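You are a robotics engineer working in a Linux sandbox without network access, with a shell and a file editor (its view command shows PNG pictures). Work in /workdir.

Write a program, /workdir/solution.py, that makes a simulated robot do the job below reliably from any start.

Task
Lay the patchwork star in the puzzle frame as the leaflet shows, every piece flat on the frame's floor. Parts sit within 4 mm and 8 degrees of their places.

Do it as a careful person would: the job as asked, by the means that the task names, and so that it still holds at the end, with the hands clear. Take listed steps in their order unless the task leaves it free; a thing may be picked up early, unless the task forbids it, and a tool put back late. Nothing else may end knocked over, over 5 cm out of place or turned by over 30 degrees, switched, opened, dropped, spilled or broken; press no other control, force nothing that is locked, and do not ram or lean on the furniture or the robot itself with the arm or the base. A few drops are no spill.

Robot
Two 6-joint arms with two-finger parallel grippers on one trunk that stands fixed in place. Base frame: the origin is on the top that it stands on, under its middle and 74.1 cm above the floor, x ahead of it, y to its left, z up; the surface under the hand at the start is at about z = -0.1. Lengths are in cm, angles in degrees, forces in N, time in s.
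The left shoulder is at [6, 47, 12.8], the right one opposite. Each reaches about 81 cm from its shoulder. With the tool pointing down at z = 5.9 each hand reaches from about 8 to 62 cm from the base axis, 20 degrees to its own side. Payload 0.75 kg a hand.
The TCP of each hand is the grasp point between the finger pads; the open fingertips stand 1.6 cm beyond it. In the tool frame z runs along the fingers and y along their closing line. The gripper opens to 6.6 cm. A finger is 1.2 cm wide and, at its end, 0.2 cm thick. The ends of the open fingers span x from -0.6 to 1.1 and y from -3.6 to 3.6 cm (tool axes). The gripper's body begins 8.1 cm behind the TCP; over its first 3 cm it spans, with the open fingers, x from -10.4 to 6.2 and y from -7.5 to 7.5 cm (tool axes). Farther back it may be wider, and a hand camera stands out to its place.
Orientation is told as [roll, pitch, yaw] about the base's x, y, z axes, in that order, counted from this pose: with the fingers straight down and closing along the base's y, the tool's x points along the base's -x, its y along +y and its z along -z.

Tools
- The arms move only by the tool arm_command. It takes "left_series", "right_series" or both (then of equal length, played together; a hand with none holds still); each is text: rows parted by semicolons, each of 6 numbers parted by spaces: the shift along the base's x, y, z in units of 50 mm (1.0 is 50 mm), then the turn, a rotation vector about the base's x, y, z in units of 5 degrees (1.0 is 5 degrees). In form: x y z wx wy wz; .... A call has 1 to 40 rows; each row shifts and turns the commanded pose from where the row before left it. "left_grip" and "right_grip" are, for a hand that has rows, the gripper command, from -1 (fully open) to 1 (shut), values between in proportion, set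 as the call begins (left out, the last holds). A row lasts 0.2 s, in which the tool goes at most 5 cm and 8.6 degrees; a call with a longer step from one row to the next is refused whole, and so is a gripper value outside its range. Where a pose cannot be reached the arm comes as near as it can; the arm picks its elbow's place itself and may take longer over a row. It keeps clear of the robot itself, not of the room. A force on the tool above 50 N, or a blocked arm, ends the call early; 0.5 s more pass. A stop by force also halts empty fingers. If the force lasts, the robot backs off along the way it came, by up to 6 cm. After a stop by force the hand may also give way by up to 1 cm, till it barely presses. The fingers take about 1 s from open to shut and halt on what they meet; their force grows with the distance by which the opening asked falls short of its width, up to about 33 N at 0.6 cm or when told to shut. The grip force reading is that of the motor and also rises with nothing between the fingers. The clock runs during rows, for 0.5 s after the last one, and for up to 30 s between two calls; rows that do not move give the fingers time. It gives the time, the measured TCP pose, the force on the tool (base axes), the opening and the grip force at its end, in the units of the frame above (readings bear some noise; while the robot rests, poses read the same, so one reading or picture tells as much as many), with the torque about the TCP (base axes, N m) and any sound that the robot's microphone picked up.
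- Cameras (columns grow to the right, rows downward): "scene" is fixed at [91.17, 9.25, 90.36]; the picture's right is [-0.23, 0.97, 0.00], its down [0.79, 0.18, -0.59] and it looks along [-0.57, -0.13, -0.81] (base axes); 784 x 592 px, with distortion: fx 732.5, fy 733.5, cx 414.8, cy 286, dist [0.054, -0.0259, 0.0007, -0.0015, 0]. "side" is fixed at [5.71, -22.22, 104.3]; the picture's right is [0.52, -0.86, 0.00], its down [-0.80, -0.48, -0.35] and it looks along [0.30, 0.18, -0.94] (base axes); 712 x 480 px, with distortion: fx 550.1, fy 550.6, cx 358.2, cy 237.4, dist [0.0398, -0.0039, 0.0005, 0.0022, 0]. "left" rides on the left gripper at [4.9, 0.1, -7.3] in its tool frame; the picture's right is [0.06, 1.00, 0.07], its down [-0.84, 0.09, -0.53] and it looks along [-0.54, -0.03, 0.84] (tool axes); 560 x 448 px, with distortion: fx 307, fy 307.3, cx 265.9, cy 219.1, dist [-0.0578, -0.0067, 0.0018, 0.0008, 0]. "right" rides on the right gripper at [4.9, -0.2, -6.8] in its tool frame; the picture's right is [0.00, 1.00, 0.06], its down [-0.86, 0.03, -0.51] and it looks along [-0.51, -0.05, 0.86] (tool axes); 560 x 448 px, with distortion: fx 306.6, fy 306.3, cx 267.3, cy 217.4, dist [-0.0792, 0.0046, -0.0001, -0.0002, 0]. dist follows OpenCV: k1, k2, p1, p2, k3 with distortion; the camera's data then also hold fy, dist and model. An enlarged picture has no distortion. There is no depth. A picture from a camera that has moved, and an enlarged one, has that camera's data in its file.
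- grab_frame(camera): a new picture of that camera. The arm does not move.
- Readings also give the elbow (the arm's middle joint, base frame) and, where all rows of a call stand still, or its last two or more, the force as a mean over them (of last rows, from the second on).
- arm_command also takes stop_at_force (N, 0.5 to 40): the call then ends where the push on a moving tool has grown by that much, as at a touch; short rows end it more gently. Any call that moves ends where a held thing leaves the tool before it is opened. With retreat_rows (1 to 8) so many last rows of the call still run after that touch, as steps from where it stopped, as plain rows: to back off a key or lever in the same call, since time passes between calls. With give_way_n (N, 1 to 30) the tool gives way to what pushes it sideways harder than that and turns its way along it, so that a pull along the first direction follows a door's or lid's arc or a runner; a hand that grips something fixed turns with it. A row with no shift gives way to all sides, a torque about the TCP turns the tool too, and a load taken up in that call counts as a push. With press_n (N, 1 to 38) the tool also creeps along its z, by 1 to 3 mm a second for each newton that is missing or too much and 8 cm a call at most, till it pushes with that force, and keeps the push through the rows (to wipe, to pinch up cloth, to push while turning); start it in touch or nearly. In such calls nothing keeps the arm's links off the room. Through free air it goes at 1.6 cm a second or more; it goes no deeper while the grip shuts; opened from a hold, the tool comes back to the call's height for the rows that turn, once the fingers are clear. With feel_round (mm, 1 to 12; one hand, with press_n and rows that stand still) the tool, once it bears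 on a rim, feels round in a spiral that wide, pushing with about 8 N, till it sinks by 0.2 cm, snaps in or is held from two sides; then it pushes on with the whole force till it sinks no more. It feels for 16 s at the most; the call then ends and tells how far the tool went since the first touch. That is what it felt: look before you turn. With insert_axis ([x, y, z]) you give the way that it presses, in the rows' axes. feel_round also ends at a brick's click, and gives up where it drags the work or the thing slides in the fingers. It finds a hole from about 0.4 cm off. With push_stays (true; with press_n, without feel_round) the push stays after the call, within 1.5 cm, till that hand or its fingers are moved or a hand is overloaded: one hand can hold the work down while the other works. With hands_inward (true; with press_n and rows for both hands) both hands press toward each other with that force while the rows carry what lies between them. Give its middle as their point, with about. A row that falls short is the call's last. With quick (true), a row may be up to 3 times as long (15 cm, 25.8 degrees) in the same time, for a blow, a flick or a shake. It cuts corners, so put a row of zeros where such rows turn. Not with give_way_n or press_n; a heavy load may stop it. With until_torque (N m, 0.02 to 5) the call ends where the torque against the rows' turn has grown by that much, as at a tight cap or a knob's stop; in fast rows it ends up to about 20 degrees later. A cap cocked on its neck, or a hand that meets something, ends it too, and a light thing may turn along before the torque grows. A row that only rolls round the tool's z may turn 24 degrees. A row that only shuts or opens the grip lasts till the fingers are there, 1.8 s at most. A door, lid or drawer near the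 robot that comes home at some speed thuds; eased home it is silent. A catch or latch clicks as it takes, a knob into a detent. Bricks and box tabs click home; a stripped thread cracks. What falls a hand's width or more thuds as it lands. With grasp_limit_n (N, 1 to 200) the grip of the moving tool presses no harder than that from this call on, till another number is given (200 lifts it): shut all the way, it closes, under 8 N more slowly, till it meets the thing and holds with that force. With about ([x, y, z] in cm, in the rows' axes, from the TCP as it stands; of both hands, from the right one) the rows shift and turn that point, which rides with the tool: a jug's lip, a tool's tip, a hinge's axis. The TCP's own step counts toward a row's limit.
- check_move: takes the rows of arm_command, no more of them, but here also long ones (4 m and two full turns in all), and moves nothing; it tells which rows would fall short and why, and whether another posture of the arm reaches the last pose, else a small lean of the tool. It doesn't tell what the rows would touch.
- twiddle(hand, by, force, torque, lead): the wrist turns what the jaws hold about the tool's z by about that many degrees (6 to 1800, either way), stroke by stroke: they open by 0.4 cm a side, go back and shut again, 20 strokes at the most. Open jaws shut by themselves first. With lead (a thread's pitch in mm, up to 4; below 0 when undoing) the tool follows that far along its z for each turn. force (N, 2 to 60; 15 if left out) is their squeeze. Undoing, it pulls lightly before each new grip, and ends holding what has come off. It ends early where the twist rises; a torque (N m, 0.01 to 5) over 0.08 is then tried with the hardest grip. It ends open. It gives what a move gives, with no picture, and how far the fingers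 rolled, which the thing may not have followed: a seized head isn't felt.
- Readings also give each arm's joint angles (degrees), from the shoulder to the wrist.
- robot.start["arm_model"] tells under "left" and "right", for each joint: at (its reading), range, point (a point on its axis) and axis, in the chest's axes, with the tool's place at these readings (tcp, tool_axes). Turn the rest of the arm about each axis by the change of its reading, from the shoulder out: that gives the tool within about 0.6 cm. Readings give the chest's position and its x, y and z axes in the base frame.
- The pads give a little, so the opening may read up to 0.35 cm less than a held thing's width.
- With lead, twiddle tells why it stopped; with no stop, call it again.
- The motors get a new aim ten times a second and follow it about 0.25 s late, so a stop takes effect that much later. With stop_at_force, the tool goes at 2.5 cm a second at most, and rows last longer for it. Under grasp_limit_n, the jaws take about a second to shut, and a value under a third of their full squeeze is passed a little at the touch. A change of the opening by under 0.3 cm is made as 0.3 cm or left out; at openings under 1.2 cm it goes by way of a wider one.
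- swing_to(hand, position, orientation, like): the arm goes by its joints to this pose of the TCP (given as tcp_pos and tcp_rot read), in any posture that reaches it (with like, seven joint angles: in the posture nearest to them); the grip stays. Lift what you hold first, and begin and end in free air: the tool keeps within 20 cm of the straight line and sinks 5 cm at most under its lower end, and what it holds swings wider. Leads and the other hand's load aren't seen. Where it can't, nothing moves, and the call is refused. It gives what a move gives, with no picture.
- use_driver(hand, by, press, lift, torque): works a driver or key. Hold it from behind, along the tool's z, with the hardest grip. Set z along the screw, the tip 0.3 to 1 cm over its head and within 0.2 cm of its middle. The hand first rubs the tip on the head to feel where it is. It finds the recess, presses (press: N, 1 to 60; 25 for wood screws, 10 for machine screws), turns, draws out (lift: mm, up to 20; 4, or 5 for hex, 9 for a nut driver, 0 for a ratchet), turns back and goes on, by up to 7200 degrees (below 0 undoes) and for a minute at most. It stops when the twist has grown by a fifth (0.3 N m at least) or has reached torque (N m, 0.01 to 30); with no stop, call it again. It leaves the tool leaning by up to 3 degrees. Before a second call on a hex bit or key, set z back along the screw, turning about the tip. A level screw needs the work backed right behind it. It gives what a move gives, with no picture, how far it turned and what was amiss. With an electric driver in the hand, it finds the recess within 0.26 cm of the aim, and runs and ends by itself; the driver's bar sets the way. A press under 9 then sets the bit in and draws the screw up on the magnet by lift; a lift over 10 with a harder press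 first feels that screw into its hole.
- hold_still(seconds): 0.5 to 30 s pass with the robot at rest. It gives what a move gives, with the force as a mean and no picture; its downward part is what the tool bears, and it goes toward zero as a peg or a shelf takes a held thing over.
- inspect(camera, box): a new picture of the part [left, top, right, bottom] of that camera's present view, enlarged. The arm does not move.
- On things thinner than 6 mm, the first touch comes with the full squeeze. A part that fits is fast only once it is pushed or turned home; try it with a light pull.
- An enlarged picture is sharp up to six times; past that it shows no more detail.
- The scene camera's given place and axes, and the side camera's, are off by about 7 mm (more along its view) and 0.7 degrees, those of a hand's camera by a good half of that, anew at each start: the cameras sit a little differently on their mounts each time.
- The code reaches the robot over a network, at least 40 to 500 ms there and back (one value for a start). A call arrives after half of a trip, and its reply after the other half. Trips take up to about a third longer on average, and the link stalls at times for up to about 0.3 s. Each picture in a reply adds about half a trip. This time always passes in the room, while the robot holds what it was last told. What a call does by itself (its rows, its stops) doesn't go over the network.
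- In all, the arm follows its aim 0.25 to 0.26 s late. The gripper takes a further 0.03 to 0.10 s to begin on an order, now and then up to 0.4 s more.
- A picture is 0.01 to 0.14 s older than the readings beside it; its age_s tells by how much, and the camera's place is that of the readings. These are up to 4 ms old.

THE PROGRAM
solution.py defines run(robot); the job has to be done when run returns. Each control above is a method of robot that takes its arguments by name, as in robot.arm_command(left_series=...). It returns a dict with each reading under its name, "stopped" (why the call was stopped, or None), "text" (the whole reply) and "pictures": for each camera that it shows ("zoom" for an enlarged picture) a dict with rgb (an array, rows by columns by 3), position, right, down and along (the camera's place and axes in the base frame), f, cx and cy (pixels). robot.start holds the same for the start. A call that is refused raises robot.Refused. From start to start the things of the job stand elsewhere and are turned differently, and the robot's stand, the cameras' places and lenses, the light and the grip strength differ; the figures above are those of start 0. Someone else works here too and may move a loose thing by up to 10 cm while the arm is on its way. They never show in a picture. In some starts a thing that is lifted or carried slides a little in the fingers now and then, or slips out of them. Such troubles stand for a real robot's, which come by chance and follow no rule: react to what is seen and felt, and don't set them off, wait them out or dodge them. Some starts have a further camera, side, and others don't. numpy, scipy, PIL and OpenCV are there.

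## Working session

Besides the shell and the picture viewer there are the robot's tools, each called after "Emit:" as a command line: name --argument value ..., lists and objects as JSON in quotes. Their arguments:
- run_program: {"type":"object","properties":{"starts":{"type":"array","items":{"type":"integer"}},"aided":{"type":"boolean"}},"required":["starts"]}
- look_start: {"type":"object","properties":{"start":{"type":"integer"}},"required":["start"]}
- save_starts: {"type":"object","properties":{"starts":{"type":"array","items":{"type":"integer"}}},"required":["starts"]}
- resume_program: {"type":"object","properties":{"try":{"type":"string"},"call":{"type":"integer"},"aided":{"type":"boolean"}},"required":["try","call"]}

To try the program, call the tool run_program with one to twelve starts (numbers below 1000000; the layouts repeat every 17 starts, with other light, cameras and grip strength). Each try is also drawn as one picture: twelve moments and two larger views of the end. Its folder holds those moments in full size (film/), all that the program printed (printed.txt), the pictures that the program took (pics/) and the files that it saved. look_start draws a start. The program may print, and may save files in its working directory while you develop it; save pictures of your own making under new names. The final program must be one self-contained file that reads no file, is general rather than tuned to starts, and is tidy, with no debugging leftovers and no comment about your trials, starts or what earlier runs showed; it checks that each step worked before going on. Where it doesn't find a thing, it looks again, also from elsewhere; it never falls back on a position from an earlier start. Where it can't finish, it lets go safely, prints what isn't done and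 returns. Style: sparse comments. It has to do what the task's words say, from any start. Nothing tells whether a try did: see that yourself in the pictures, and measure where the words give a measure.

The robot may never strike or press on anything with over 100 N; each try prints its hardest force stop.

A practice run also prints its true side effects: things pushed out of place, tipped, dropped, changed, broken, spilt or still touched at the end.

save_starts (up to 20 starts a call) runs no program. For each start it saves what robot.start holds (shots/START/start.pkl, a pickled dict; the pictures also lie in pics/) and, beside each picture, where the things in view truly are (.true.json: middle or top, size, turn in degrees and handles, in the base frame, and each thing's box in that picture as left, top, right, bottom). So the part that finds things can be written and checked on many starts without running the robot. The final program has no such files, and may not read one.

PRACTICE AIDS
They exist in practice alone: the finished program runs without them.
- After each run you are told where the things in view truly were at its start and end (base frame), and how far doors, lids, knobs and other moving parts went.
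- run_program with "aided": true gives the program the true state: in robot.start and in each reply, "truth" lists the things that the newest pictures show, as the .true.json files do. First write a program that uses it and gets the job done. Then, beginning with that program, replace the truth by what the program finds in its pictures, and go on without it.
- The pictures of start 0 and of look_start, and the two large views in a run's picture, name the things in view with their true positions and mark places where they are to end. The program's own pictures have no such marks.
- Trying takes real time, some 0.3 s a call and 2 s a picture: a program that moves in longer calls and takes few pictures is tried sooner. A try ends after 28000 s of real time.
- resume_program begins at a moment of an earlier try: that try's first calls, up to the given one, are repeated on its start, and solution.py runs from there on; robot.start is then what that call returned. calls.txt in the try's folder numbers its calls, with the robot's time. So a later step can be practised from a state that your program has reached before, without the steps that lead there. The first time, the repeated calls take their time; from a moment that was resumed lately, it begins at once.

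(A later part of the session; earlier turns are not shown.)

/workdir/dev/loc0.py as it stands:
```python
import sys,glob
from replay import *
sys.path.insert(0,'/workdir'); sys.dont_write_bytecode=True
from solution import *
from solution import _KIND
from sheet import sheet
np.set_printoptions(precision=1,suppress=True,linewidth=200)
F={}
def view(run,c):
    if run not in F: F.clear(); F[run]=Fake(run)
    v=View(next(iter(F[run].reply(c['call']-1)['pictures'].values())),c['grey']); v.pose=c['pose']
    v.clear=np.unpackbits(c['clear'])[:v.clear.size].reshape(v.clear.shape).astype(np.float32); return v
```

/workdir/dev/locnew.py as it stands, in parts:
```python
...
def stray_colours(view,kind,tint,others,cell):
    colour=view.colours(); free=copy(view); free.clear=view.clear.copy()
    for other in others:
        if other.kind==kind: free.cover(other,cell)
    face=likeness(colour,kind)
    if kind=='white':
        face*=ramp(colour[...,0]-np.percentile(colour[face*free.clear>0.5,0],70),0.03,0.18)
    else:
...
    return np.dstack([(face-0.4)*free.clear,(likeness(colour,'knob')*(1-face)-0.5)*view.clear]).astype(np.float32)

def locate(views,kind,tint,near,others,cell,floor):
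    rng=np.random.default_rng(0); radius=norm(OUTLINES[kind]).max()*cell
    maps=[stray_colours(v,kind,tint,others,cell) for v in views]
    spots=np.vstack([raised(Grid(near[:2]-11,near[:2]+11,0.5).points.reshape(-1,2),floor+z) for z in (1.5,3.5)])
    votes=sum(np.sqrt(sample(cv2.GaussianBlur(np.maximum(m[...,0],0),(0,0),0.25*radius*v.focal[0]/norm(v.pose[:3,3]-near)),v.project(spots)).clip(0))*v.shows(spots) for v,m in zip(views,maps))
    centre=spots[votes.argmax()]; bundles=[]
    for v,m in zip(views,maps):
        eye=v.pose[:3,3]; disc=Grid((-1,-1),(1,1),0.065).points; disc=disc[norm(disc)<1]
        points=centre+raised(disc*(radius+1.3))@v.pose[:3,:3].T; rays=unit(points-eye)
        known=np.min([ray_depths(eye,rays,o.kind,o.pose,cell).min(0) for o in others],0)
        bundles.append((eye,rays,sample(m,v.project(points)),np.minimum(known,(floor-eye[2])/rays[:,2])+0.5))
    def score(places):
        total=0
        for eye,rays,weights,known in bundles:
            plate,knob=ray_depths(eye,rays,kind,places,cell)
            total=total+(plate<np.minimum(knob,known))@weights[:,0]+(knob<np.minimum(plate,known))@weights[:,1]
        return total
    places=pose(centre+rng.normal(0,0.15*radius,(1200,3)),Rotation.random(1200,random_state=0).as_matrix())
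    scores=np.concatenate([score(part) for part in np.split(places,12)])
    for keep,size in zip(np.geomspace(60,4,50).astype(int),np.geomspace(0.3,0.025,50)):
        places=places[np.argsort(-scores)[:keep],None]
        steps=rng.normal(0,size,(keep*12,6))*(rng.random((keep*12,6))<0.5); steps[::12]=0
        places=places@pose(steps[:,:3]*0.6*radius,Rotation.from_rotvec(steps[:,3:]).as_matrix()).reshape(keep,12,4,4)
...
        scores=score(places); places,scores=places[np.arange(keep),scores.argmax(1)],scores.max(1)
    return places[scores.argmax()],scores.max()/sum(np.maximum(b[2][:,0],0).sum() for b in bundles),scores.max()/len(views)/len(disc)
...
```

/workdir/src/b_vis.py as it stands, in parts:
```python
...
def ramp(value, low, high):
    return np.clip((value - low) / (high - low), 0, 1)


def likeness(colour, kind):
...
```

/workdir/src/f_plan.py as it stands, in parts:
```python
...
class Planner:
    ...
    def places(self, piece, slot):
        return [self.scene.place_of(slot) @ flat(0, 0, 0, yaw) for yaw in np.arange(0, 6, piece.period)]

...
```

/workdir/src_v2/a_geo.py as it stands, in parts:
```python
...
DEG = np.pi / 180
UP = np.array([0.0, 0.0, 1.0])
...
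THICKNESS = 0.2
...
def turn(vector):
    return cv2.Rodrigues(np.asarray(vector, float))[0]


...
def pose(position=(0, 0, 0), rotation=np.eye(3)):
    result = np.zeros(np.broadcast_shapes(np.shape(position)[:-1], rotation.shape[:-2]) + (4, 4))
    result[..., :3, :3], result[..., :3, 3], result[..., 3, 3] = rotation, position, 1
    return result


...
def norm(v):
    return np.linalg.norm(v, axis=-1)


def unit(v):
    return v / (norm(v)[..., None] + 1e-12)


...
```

View /workdir/tmp/a.png

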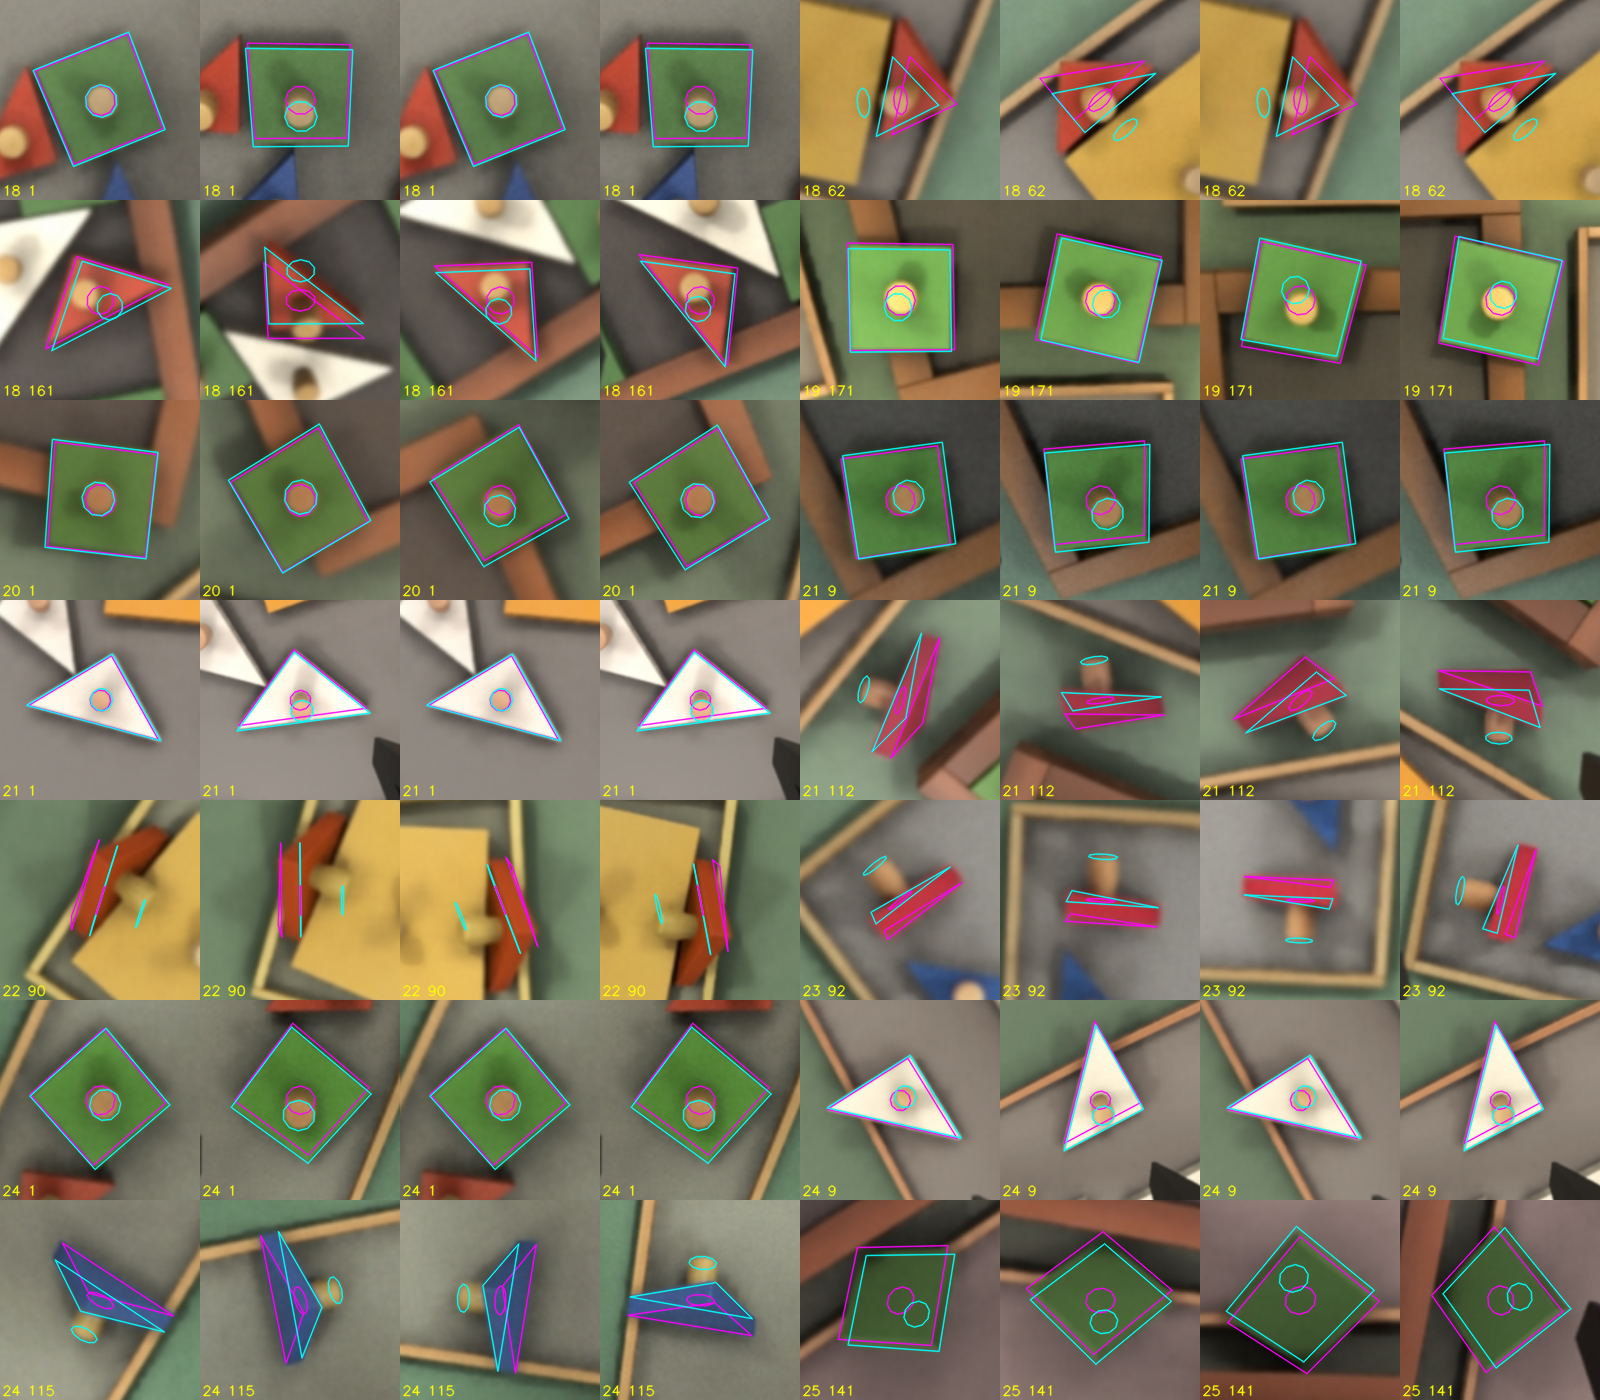

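```bash
cd /workdir/dev && ls ../tmp/take_* | wc -l && python - <<'EOF'
s=open('locnew.py').read()
s=s.replace("face=likeness(colour,kind)*ramp(norm(colour[...,1:]-tint),0.27,0.15)","face=likeness(colour,kind)")
s=s.replace("""0.03,0.18)
""","""0.03,0.18)
    else:
        ratio=(colour[...,1:]@[1,1j])/(tint@[1,1j]); face*=ramp(np.abs(np.angle(ratio))/DEG,26,14)*ramp(np.abs(ratio),0.5,0.75)
""")
s=s.replace("""        scores=score(places); places,scores""","""        places[:,1]=places[:,0]@pose(-UP*THICKNESS*cell,turn(unit(np.array([1.,1,0]))*np.pi))
        scores=score(places); places,scores""").replace("np.geomspace(40,3,40)","np.geomspace(60,4,50)").replace("np.geomspace(0.25,0.025,40)","np.geomspace(0.3,0.025,50)")
open('locnew.py','w').write(s)
EOF
rm -f ../tmp/a.png; python locnew.py
```

```text
26
018_start18 81 green 2 [27.8 29.5  0.9] tilt 4 score 1.05 0.166 time 1.2
018_start18 714 red 2 [ 44.9 -14.9   1.5] tilt 39 score 1.15 0.095 time 1.1
018_start18 895 red 4 [42.  -1.8  2.4] tilt 13 score 0.53 0.071 time 2.2
018_start19 140 green 4 [26.6  7.9  3.6] tilt 1 score 1.01 0.189 time 2.4
018_start20 80 green 4 [31.9 11.8  2.5] tilt 3 score 1.04 0.168 time 2.4
018_start21 79 green 2 [30.3  6.7  2.6] tilt 9 score 1.04 0.195 time 1.2
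018_start21 246 white 2 [ 38.5 -31.4   1.1] tilt 3 score 1.04 0.098 time 1.2
018_start21 432 red 4 [ 45.5 -13.4   0.8] tilt 113 score 1.18 0.073 time 2.3
018_start22 402 red 4 [ 43.1 -39.5   2.6] tilt 65 score 1.45 0.059 time 2.3
018_start23 502 red 4 [ 41.1 -46.8   1.6] tilt 93 score 1.32 0.049 time 2.3
018_start24 81 green 2 [35.  27.7  0.7] tilt 0 score 1.06 0.171 time 1.2
018_start24 283 white 2 [ 24.1 -18.    1.1] tilt 7 score 1.04 0.098 time 1.2
018_start24 585 blue 4 [26.3 26.3  0.8] tilt 116 score 1.10 0.082 time 2.3
018_start25 81 green 4 [35.  23.6  2.4] tilt 136 score 0.99 0.215 time 2.4
```

View /workdir/tmp/a.png

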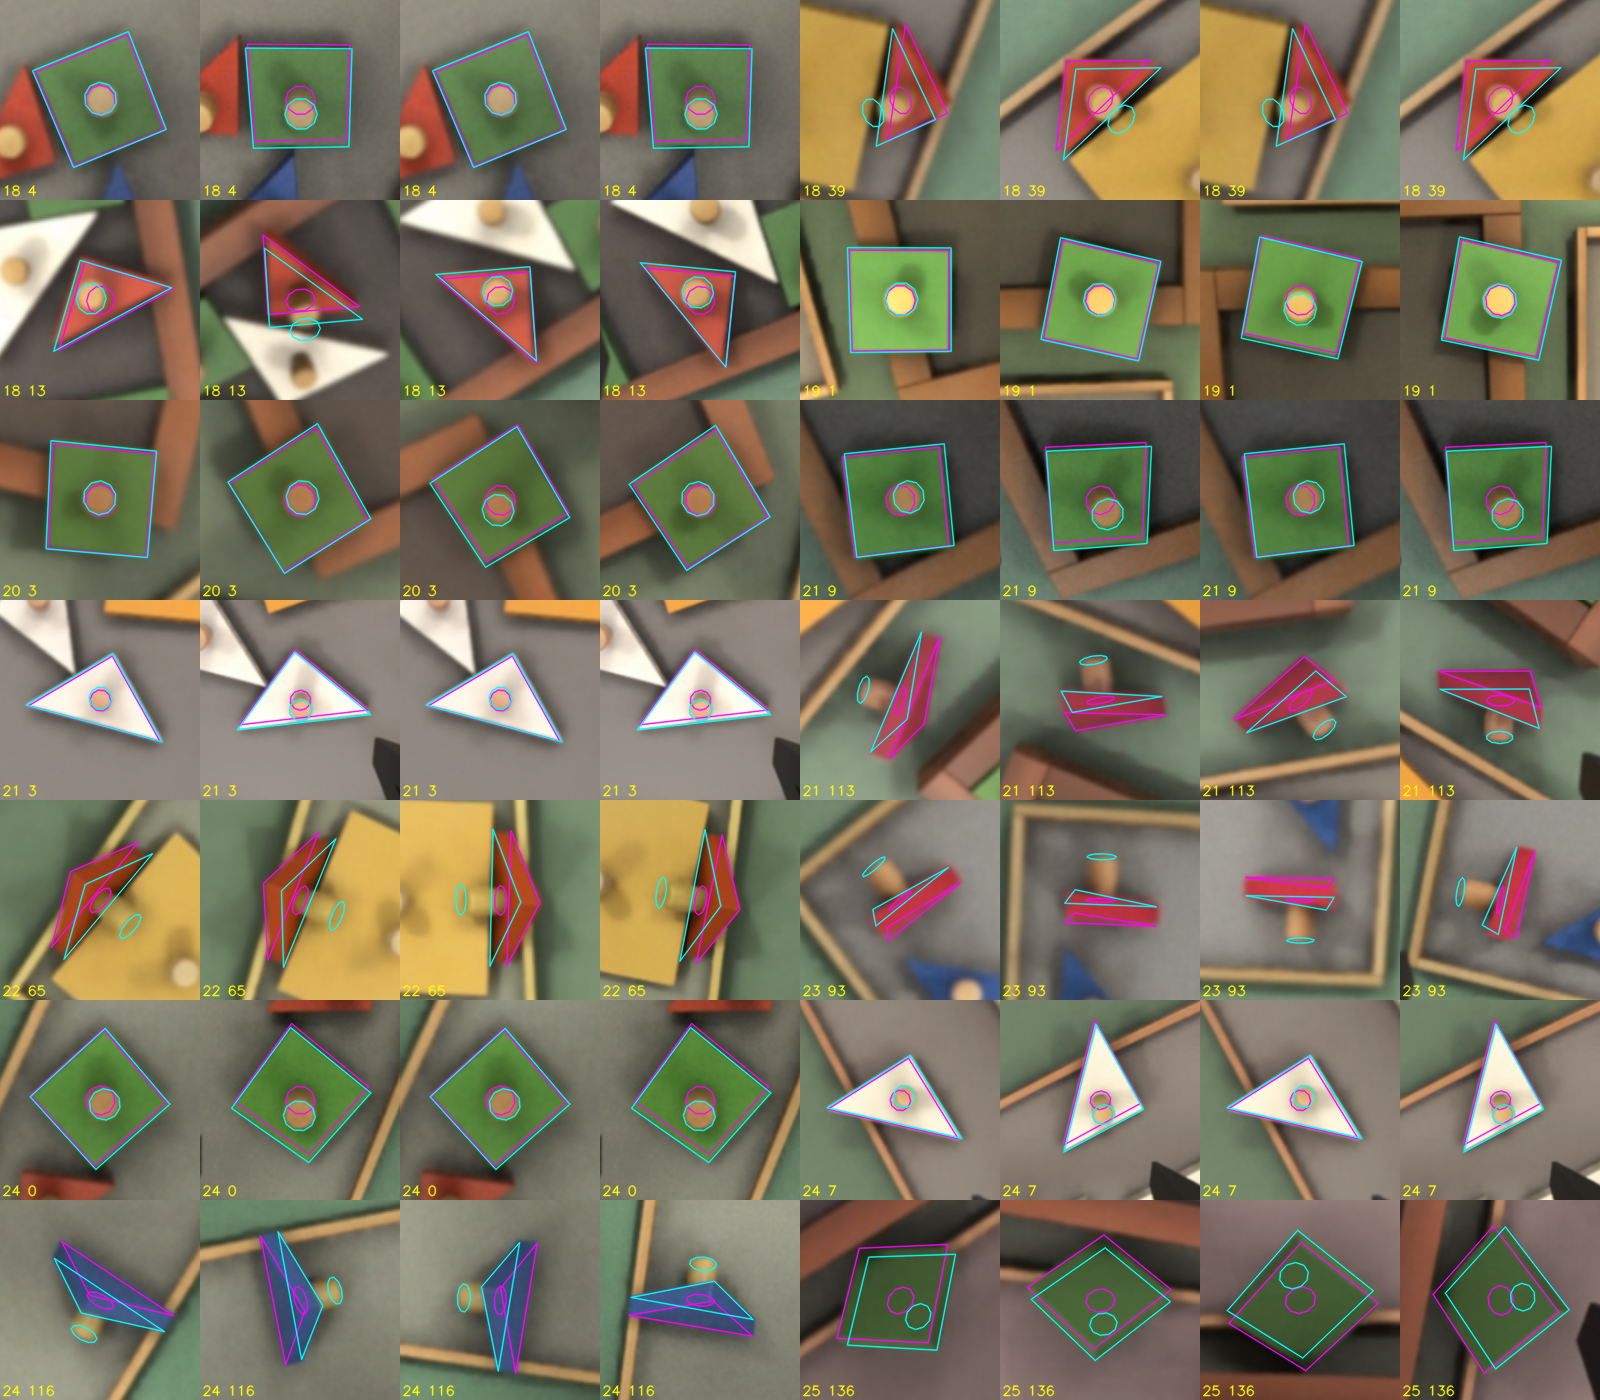

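```bash
cd /workdir && wc -l src/*.py && cat src/a_geo.py src/b_vis.py
```

```text
  194 src/a_geo.py
  225 src/b_vis.py
  155 src/c_find.py
  270 src/d_arm.py
  207 src/e_scene.py
  136 src/f_plan.py
  331 src/g_job.py
 1518 total
"""Lays the patchwork star in its frame, guided by the hand cameras. Lengths in cm, angles in radians."""
from collections import Counter, namedtuple
from contextlib import suppress
from copy import copy
from itertools import product
from operator import itemgetter

import cv2
import numpy as np
from scipy import ndimage
from scipy.optimize import linear_sum_assignment
from scipy.spatial.transform import Rotation

DEG = np.pi / 180
UP = np.array([0.0, 0.0, 1.0])
TOOL_DOWN = np.diag([-1.0, 1.0, -1.0])

# The puzzle's proportions, in cells of its 4 x 4 grid.
INSET = 0.0073
THICKNESS = 0.2
KNOB_HEIGHT = 0.42
KNOB_RADIUS = 0.138
FRAME_OUTER = 2.411
FRAME_INNER = 2.02
FRAME_HEIGHT = 0.489
FRAME_DEPTH = 0.156
COUNTS = {"yellow": 1, "green": 4, "red": 4, "blue": 4, "white": 4}


class Trouble(Exception):
    """A step did not work."""


def turn(vector):
    return cv2.Rodrigues(np.asarray(vector, float))[0]


def turn_of(matrix):
    return Rotation.from_matrix(matrix[:3, :3]).as_rotvec()


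def about(axis, angle):
    cross = np.cross(np.eye(3), np.eye(3)["xyz".index(axis)])
    angle = np.asarray(angle)[..., None, None]
    return np.eye(3) + np.sin(angle) * cross + (1 - np.cos(angle)) * (cross @ cross)


def pose(position=(0, 0, 0), rotation=np.eye(3)):
    result = np.zeros(np.broadcast_shapes(np.shape(position)[:-1], rotation.shape[:-2]) + (4, 4))
    result[..., :3, :3], result[..., :3, 3], result[..., 3, 3] = rotation, position, 1
    return result


def flat(x, y, z, yaw):
    return pose((x, y, z), turn(UP * yaw))


def inverse(p):
    return pose(-p[:3, :3].T @ p[:3, 3], p[:3, :3].T)


def apply(p, points):
    return np.asarray(points, float) @ p[:3, :3].T + p[:3, 3]


def shifted(p, shift):
    return pose(p[..., :3, 3] + shift, p[..., :3, :3])


def stepped(p, step):
    """The pose shifted and turned about its own origin, in the world's axes."""
    return pose(p[:3, 3] + step[:3], turn(step[3:]) @ p[:3, :3])


def step_between(a, b):
    return np.r_[b[:3, 3] - a[:3, 3], turn_of(b @ inverse(a))]


def nudge(step):
    return pose(step[:3], turn(step[3:]))


def within(across, height, tilt, yaw):
    return np.array([across, across, height, tilt * DEG, tilt * DEG, yaw * DEG])


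def yaw_of(p):
    return np.arctan2(p[1, 0] - p[0, 1], p[0, 0] + p[1, 1])


def tilt_of(p):
    return np.arccos(np.clip(p[2, 2], -1, 1))


def wrap(angle, period=2 * np.pi):
    return (angle + period / 2) % period - period / 2


def norm(v):
    return np.linalg.norm(v, axis=-1)


def unit(v):
    return v / (norm(v)[..., None] + 1e-12)


def raised(points, z=0.0):
    return np.c_[points, np.full(len(points), z)]


def square(half):
    return half * np.array([[-1.0, -1], [1, -1], [1, 1], [-1, 1]])


def triangle(leg):
    return (leg - INSET * (2 + 2 ** 0.5)) * np.array([[-1.0, -1], [2, -1], [-1, 2]]) / 3


def circle(radius, count=10):
    angles = np.arange(count) * 2 * np.pi / count
    return radius * np.c_[np.cos(angles), np.sin(angles)]


def sides(polygon):
    """Outward normals and offsets of an anticlockwise convex polygon."""
    normals = unit(np.roll(polygon, -1, -2) - polygon) @ np.array([[0.0, -1], [1, 0]])
    return normals, (normals * polygon).sum(-1)


def rim_points(polygon, offset, count, trim=0.0):
    """Points along each side of a polygon, set outward by the offset."""
    shares = np.linspace(trim, 1 - trim, count)[:, None, None]
    return (polygon + shares * (np.roll(polygon, -1, 0) - polygon) + offset * sides(polygon)[0]).reshape(-1, 2)


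def gap_between(a, b):
    """Widest separation of two convex polygons across one of their sides; negative if they overlap."""
    pairs = (a, *sides(b)), (b, *sides(a))
    return np.maximum(*[((q @ np.swapaxes(n, -1, -2)).min(-2) - d).max(-1) for q, n, d in pairs])


OUTLINES = {"green": square(0.5 - INSET), "white": triangle(2 ** 0.5), "red": triangle(1),
            "blue": triangle(1), "yellow": square(1 - INSET), "frame": square(FRAME_OUTER)}
WALLS = [np.array([[-FRAME_OUTER, FRAME_INNER], [FRAME_OUTER, FRAME_INNER], [FRAME_OUTER, FRAME_OUTER],
                   [-FRAME_OUTER, FRAME_OUTER]]) @ turn(UP * k * np.pi / 2)[:2, :2].T for k in range(4)]


class Body:
    """A piece or the frame; its pose is that of the middle of its top face."""

    def __init__(self, kind, place, seen_from=np.inf):
        self.kind = kind
        self.pose = place
        self.seen_from = seen_from
        self.misses = 0
        self.outline = OUTLINES[kind]
        self.period = np.pi / 2 if len(self.outline) == 4 else 2 * np.pi

    def loops(self):
        return [self.outline, square(FRAME_INNER)[::-1]] if self.kind == "frame" else [self.outline]

    def prisms(self):
        if self.kind == "frame":
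            return [(wall, -FRAME_HEIGHT, 0) for wall in WALLS]
        return [(self.outline, -THICKNESS, 0), (circle(KNOB_RADIUS * 1.05), 0, KNOB_HEIGHT)]

    def footprint(self, cell):
        return apply(self.pose, raised(self.outline) * cell)[:, :2]


class Slot:
    """A piece's place in the frame, in cells. Pieces are laid a little outward to leave room for the last one."""

    # Role: place, yaw, outward shift, and the offset at which the piece is lowered before it slides home.
    ROLES = {"corner": ((1.5, 1.5), 0, (0.033, 0.033), (-0.12, -0.12)),
             "side": ((0, 5 / 3), 45, (0, 0.035), (0, -0.12)),
             "left": ((-2 / 3, 4 / 3), 0, (-0.018, 0.043), (0.06, -0.15)),
             "right": ((2 / 3, 4 / 3), 90, (0.018, 0.043), (-0.06, -0.15)),
             "middle": ((0, 0), 0, (0, 0), (0, 0))}

    def __init__(self, kind, role, quarter):
        place, yaw, outward, offset = self.ROLES[role]
        turned = flat(0, 0, 0, quarter * np.pi / 2)
        self.kind = kind
        self.place = turned @ flat(*place, THICKNESS - FRAME_DEPTH, yaw * DEG)
        self.outward, self.offset = apply(turned, raised([outward, offset]))


def star(left, right):
    """The slots in the leaflet's order, given the colours left and right of the topmost large triangle."""
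    steps = zip(("green", "white", left, right, "yellow"), Slot.ROLES)
    return [Slot(kind, role, quarter) for kind, role in steps for quarter in range(COUNTS[kind])]


# Hue, its tolerance and least saturation of each colour, in white-balanced log colour.
COLOURS = {"green": (140, 26, 0.13), "red": (28, 33, 0.2), "blue": (249, 35, 0.14),
           "yellow": (77, 18, 0.24), "frame": (52, 36, 0.08), "knob": (64, 28, 0.13)}
TO_OPPONENT = np.array([[1 / 3, 1 / 3, 1 / 3], [0.7071, -0.7071, 0], [0.4082, 0.4082, -0.8165]], np.float32).T


def ramp(value, low, high):
    return np.clip((value - low) / (high - low), 0, 1)


def likeness(colour, kind):
    saturation = np.hypot(colour[..., 1], colour[..., 2])
    if kind == "white":
        return ramp(saturation, 0.2, 0.1)
    hue, tolerance, least = COLOURS[kind]
    off = np.abs(wrap(np.arctan2(colour[..., 2], colour[..., 1]) - hue * DEG)) / DEG
    return ramp(off, 1.3 * tolerance, 0.7 * tolerance) * ramp(saturation, 0.7 * least, 1.3 * least)


def sample(image, pixels):
    grid = np.asarray(pixels, np.float32).reshape(-1, pixels.shape[-2], 2)
    found = cv2.remap(image, grid, None, cv2.INTER_LINEAR, borderMode=cv2.BORDER_REPLICATE)
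    return found.reshape(pixels.shape[:-1] + image.shape[2:])


class View:
    """A picture with its lens, the camera's estimated pose and a mask of the usable pixels."""

    def __init__(self, picture, grey=(0, 0, 0)):
        self.rgb = cv2.GaussianBlur(picture["rgb"].astype(np.float32), (0, 0), 0.7)
        self.grey = np.array(grey, np.float32)
        self.focal = np.array([picture["f"], picture.get("fy", picture["f"])])
        self.centre = np.array([picture["cx"], picture["cy"]])
        self.dist = np.array(picture.get("dist", np.zeros(5)), float)
        axes = np.array([picture["right"], picture["down"], picture["along"]]).T
        self.pose = pose(picture["position"], Rotation.from_matrix(axes).as_matrix())
        self.clear = np.zeros(self.rgb.shape[:2], np.float32)
        self.clear[2:-2, 2:-2] = 1

    def colours(self, rgb=None):
        """Log brightness, red-green and yellow-blue. An overexposed channel counts as the brightest."""
        rgb = self.rgb if rgb is None else rgb
        light = np.log(rgb + 6) - TO_OPPONENT @ self.grey
        return (light + ramp(rgb, 240, 250) * (light.max(-1, keepdims=True) - light)) @ TO_OPPONENT

    def project(self, points):
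        local = apply(inverse(self.pose), points)
        x, y = np.moveaxis(np.clip(local[..., :2] / np.maximum(local[..., 2:], 1e-3), -30, 30), -1, 0)
        k1, k2, p1, p2, k3 = self.dist
        r2 = np.minimum(x * x + y * y, 2.6)
        radial = 1 + r2 * (k1 + r2 * (k2 + r2 * k3)) + 2 * np.clip(p1 * y + p2 * x, -0.01, 0.01)
        return np.stack([x * radial + p2 * r2, y * radial + p1 * r2], -1) * self.focal + self.centre

    def rays(self, pixels):
        points = ((np.asarray(pixels, float) - self.centre) / self.focal).reshape(-1, 1, 2)
        return raised(cv2.undistortPoints(points, np.eye(3), self.dist)[:, 0], 1) @ self.pose[:3, :3].T

    def on_level(self, pixels, z):
        rays, eye = self.rays(pixels), self.pose[:3, 3]
        return eye + rays * ((z - eye[2]) / np.minimum(rays[:, 2:], -1e-3))

    def shows(self, points):
        return sample(self.clear, self.project(points)) > 0.99

    def slant(self, points):
        offset = self.pose[:3, 3] - points
        return np.arctan2(norm(offset[..., :2]), offset[..., 2])

    def cover(self, body, cell):
        """Takes a body out of the usable pixels."""
        for polygon, low, high in body.prisms():
            rim = rim_points(polygon, 0.03, 5)
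            pixels = self.project(apply(body.pose, np.r_[raised(rim, low), raised(rim, high)] * cell))
            cv2.fillConvexPoly(self.clear, cv2.convexHull(pixels.astype(np.int32)), 0)


def hidden(view, points, body, cell, margin, knob_only=False):
    """Which points lie behind the body."""
    into = inverse(body.pose)
    eye, ends = apply(into, view.pose[:3, 3]) / cell, apply(into, points) / cell
    result = np.zeros(len(points), bool)
    for polygon, low, high in body.prisms():
        if knob_only and high <= 0:
            continue
        normals, offsets = sides(polygon)
        normals = np.vstack([raised(normals), UP, -UP])
        offsets = np.r_[offsets + margin, high + margin if high > 0 else -0.03, -low]
        room, rate = offsets - normals @ eye, (ends - eye) @ normals.T
        reach = room / np.where(np.abs(rate) < 1e-9, 1e-9, rate)
        result |= np.where(rate < 0, reach, 0).max(1) < np.minimum(np.where(rate >= 0, reach, 1).min(1), 1)
    return result


class Edges:
    """The places where a picture shows the outline of a body's top face, near where it is expected."""

    def __init__(self, view, body, others, cell, reach):
        self.body = body
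        self.local, along, self.side = self._outline_points(view, cell)
        axes, points = body.pose[:3, :3], apply(body.pose, self.local * cell)
        both = np.r_[points, points - axes[:, 2] * THICKNESS * cell]
        visible = view.shows(both)
        for other in others:
            near = "frame" in (body.kind, other.kind) or norm(other.pose[:3, 3] - body.pose[:3, 3]) < 2.6 * cell
            if near and visible.any():
                visible &= ~hidden(view, both, other, cell, 0.025, other is body)
        keep, foot_shows = visible.reshape(2, -1)
        self.share = keep.mean()
        self.local, self.side, along, points = self.local[keep], self.side[keep], along[keep], points[keep]
        self.count = len(points)
        self.good, self.merit = np.zeros(self.count, bool), 0.0
        if not self.count:
            return
        self.pixels = view.project(points)
        tangents = unit(view.project(points + 0.02 * along @ axes.T) - self.pixels)
        self.normals = tangents @ np.array([[0.0, 1], [-1, 0]])
        flank = ((view.project(both[len(keep):][keep]) - self.pixels) * self.normals).sum(1)
        self._search(view, tangents, np.clip(flank, 0, 25)[:, None], foot_shows[keep, None], reach)

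    def _outline_points(self, view, cell):
        local, along, side = [], [], []
        for loop in self.body.loops():
            for a, b in zip(raised(loop), raised(np.roll(loop, -1, 0))):
                distance = norm(apply(self.body.pose, (a + b) / 2 * cell) - view.pose[:3, 3])
                count = int(np.clip(norm(b - a) * cell * view.focal[0] / distance / 5, 8, 70))
                trim = 0.06 / norm(b - a)
                local.append(a + np.linspace(trim, 1 - trim, count)[:, None] * (b - a))
                along.append(np.tile(unit(b - a), (count, 1)))
                side.append(np.full(count, len(side)))
        return np.vstack(local), np.vstack(along), np.concatenate(side)

    def _search(self, view, tangents, flank, foot_shows, reach):
        """Scores each step of colour across the outline, as the face's edge and as the foot of its flank."""
        kind = self.body.kind
        steps = np.arange(-reach - 4, reach + 5 + int(flank.max()))
        line = self.pixels[:, None] + steps[:, None] * self.normals[:, None]
        rgb = sum(sample(view.rgb, line + s * tangents[:, None]) for s in (-1.5, 0, 1.5)) / 3
        colour = view.colours(rgb)
        like, light = likeness(colour, kind), colour[..., 0]
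        own = light[(like > 0.5) & (steps < max(-1, reach - 8))]
        shade = (np.percentile(own, 85 if kind == "white" else 60) if own.size else 5.0) - light
        if kind == "white":
            like *= ramp(shade, 1.0, 0.6)
        change = norm(np.roll(rgb, -1, 1) - np.roll(rgb, 1, 1))
        before, after = np.roll(change, 1, 1), np.roll(change, -1, 1)
        strength = change / (rgb.mean(-1) + 25)
        peak = (change >= before) & (change > after) & (strength > 0.035) & (sample(view.clear, line) > 0.99)
        place = steps + np.clip(0.5 * (before - after) / (before + after - 2 * change - 1e-6), -0.5, 0.5)
        inner_like, outer_like = np.roll(like, 3, 1), np.roll(like, -3, 1)
        bright = ramp(np.roll(shade, 2, 1), *((0.55, 0.15) if kind == "white" else (0.9, 0.2)))
        darker = ramp(np.roll(light, 2, 1) - np.roll(light, -2, 1), 0, 0.08)
        ends, wide = ramp(inner_like - outer_like, 0.1, 0.5), flank > 5
        if kind == "frame":
            top, foot = np.where(wide, darker, np.maximum(darker, ends)), 0 * ends
        else:
            at_foot = np.minimum(np.arange(len(steps)) + np.rint(flank).astype(int), len(steps) - 4)
            backed = np.take_along_axis(ndimage.maximum_filter1d(peak, 5), at_foot, 1)
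            goes_on = (0.3 * darker + outer_like * (0.25 * (kind != "white") + 0.45 * darker)) * (0.5 + 0.5 * backed)
            top = np.where(wide & foot_shows, goes_on, np.maximum(darker, ends * ((flank < 1) | ~foot_shows)))
            foot = ends * foot_shows * np.where(wide, 0.6, 1 - darker)
        self.offset = np.c_[place, place - flank]
        self.score = np.c_[top * bright, foot] * np.tile(np.tanh(strength / 0.25) * peak * inner_like, 2)
        self.score *= np.abs(self.offset) <= reach + 0.5

    def residuals(self, view, cell, width):
        """Distances to the best edges, their weights and their derivatives by the points' places."""
        points = apply(self.body.pose, self.local * cell)
        here = view.project(points)
        slope = np.stack([((view.project(points + 1e-3 * axis) - here) * self.normals).sum(1) / 1e-3
                          for axis in np.eye(3)], 1)
        miss = self.offset - ((here - self.pixels) * self.normals).sum(1)[:, None]
        merit = self.score / (1 + (miss / width) ** 2) ** 2
        best = np.arange(self.count), merit.argmax(1)
        self.good = (np.abs(miss[best]) < 1.5) & (self.score[best] > 0.04)
        self.merit = ramp(merit[best], 0, 0.4).mean()
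        return miss[best], merit[best], slope, points

    def support(self):
        return self.good.mean() if self.count else 0.0

    def sides_found(self):
        return int((np.bincount(self.side[self.good]) >= 3).sum())


def fit(view, spreads, others, cell, reach, camera_spread=np.zeros((6, 6)), pivot=np.zeros(3)):
    """Moves the bodies and the camera, within their spreads, onto the edges in the picture.

    A spread is a matrix whose columns are the likely shifts and turns: a body's in its own axes, the camera's in
    the world's axes about the pivot. Returns each body's edges and the camera's covariance.
    """
    size = 6 + 6 * len(spreads)
    total, everything = np.zeros(size), list(dict.fromkeys([*spreads, *others]))
    for span in reach:
        edges = {body: Edges(view, body, everything, cell, span) for body in spreads}
        for width in np.geomspace(1.5 * span, max(1.5, span / 6), 7):
            normal, pull = np.eye(size), -total
            for index, (body, edge) in enumerate(edges.items(), 1):
                if not edge.count:
                    continue
                miss, weight, slope, points = edge.residuals(view, cell, width)
                own, columns = slope @ body.pose[:3, :3], np.r_[:6, 6 * index:6 * index + 6]
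                rows = np.c_[-np.c_[slope, np.cross(points - pivot, slope)] @ camera_spread,
                             np.c_[own, np.cross(edge.local * cell, own)] @ spreads[body]]
                weighted = rows.T * weight / (1 + (width / 3) ** 2)
                normal[np.ix_(columns, columns)] += weighted @ rows
                pull[columns] += weighted @ miss
            step = np.linalg.solve(normal, pull)
            total += step
            view.pose = pose(pivot) @ nudge(camera_spread @ step[:6]) @ pose(-pivot) @ view.pose
            for (body, spread), part in zip(spreads.items(), step[6:].reshape(-1, 6)):
                body.pose = body.pose @ nudge(spread @ part)
    return edges, camera_spread @ np.linalg.inv(normal)[:6, :6] @ camera_spread.T


def spread_of(across, height, tilt, yaw):
    return np.diag(within(across, height, tilt, yaw))


def refit(view, kind, guess, others, cell, spread, doubt):
    """A piece fitted to the picture from a guess that may be `doubt` off; its edges hold it as their body."""
    body = Body(kind, guess)
    span = int(np.clip(doubt * view.focal[0] / norm(guess[:3, 3] - view.pose[:3, 3]), 5, 40))
    return fit(view, {body: spread}, others, cell, (span, span // 2, 4) if span > 12 else (span, 4))[0][body]
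```

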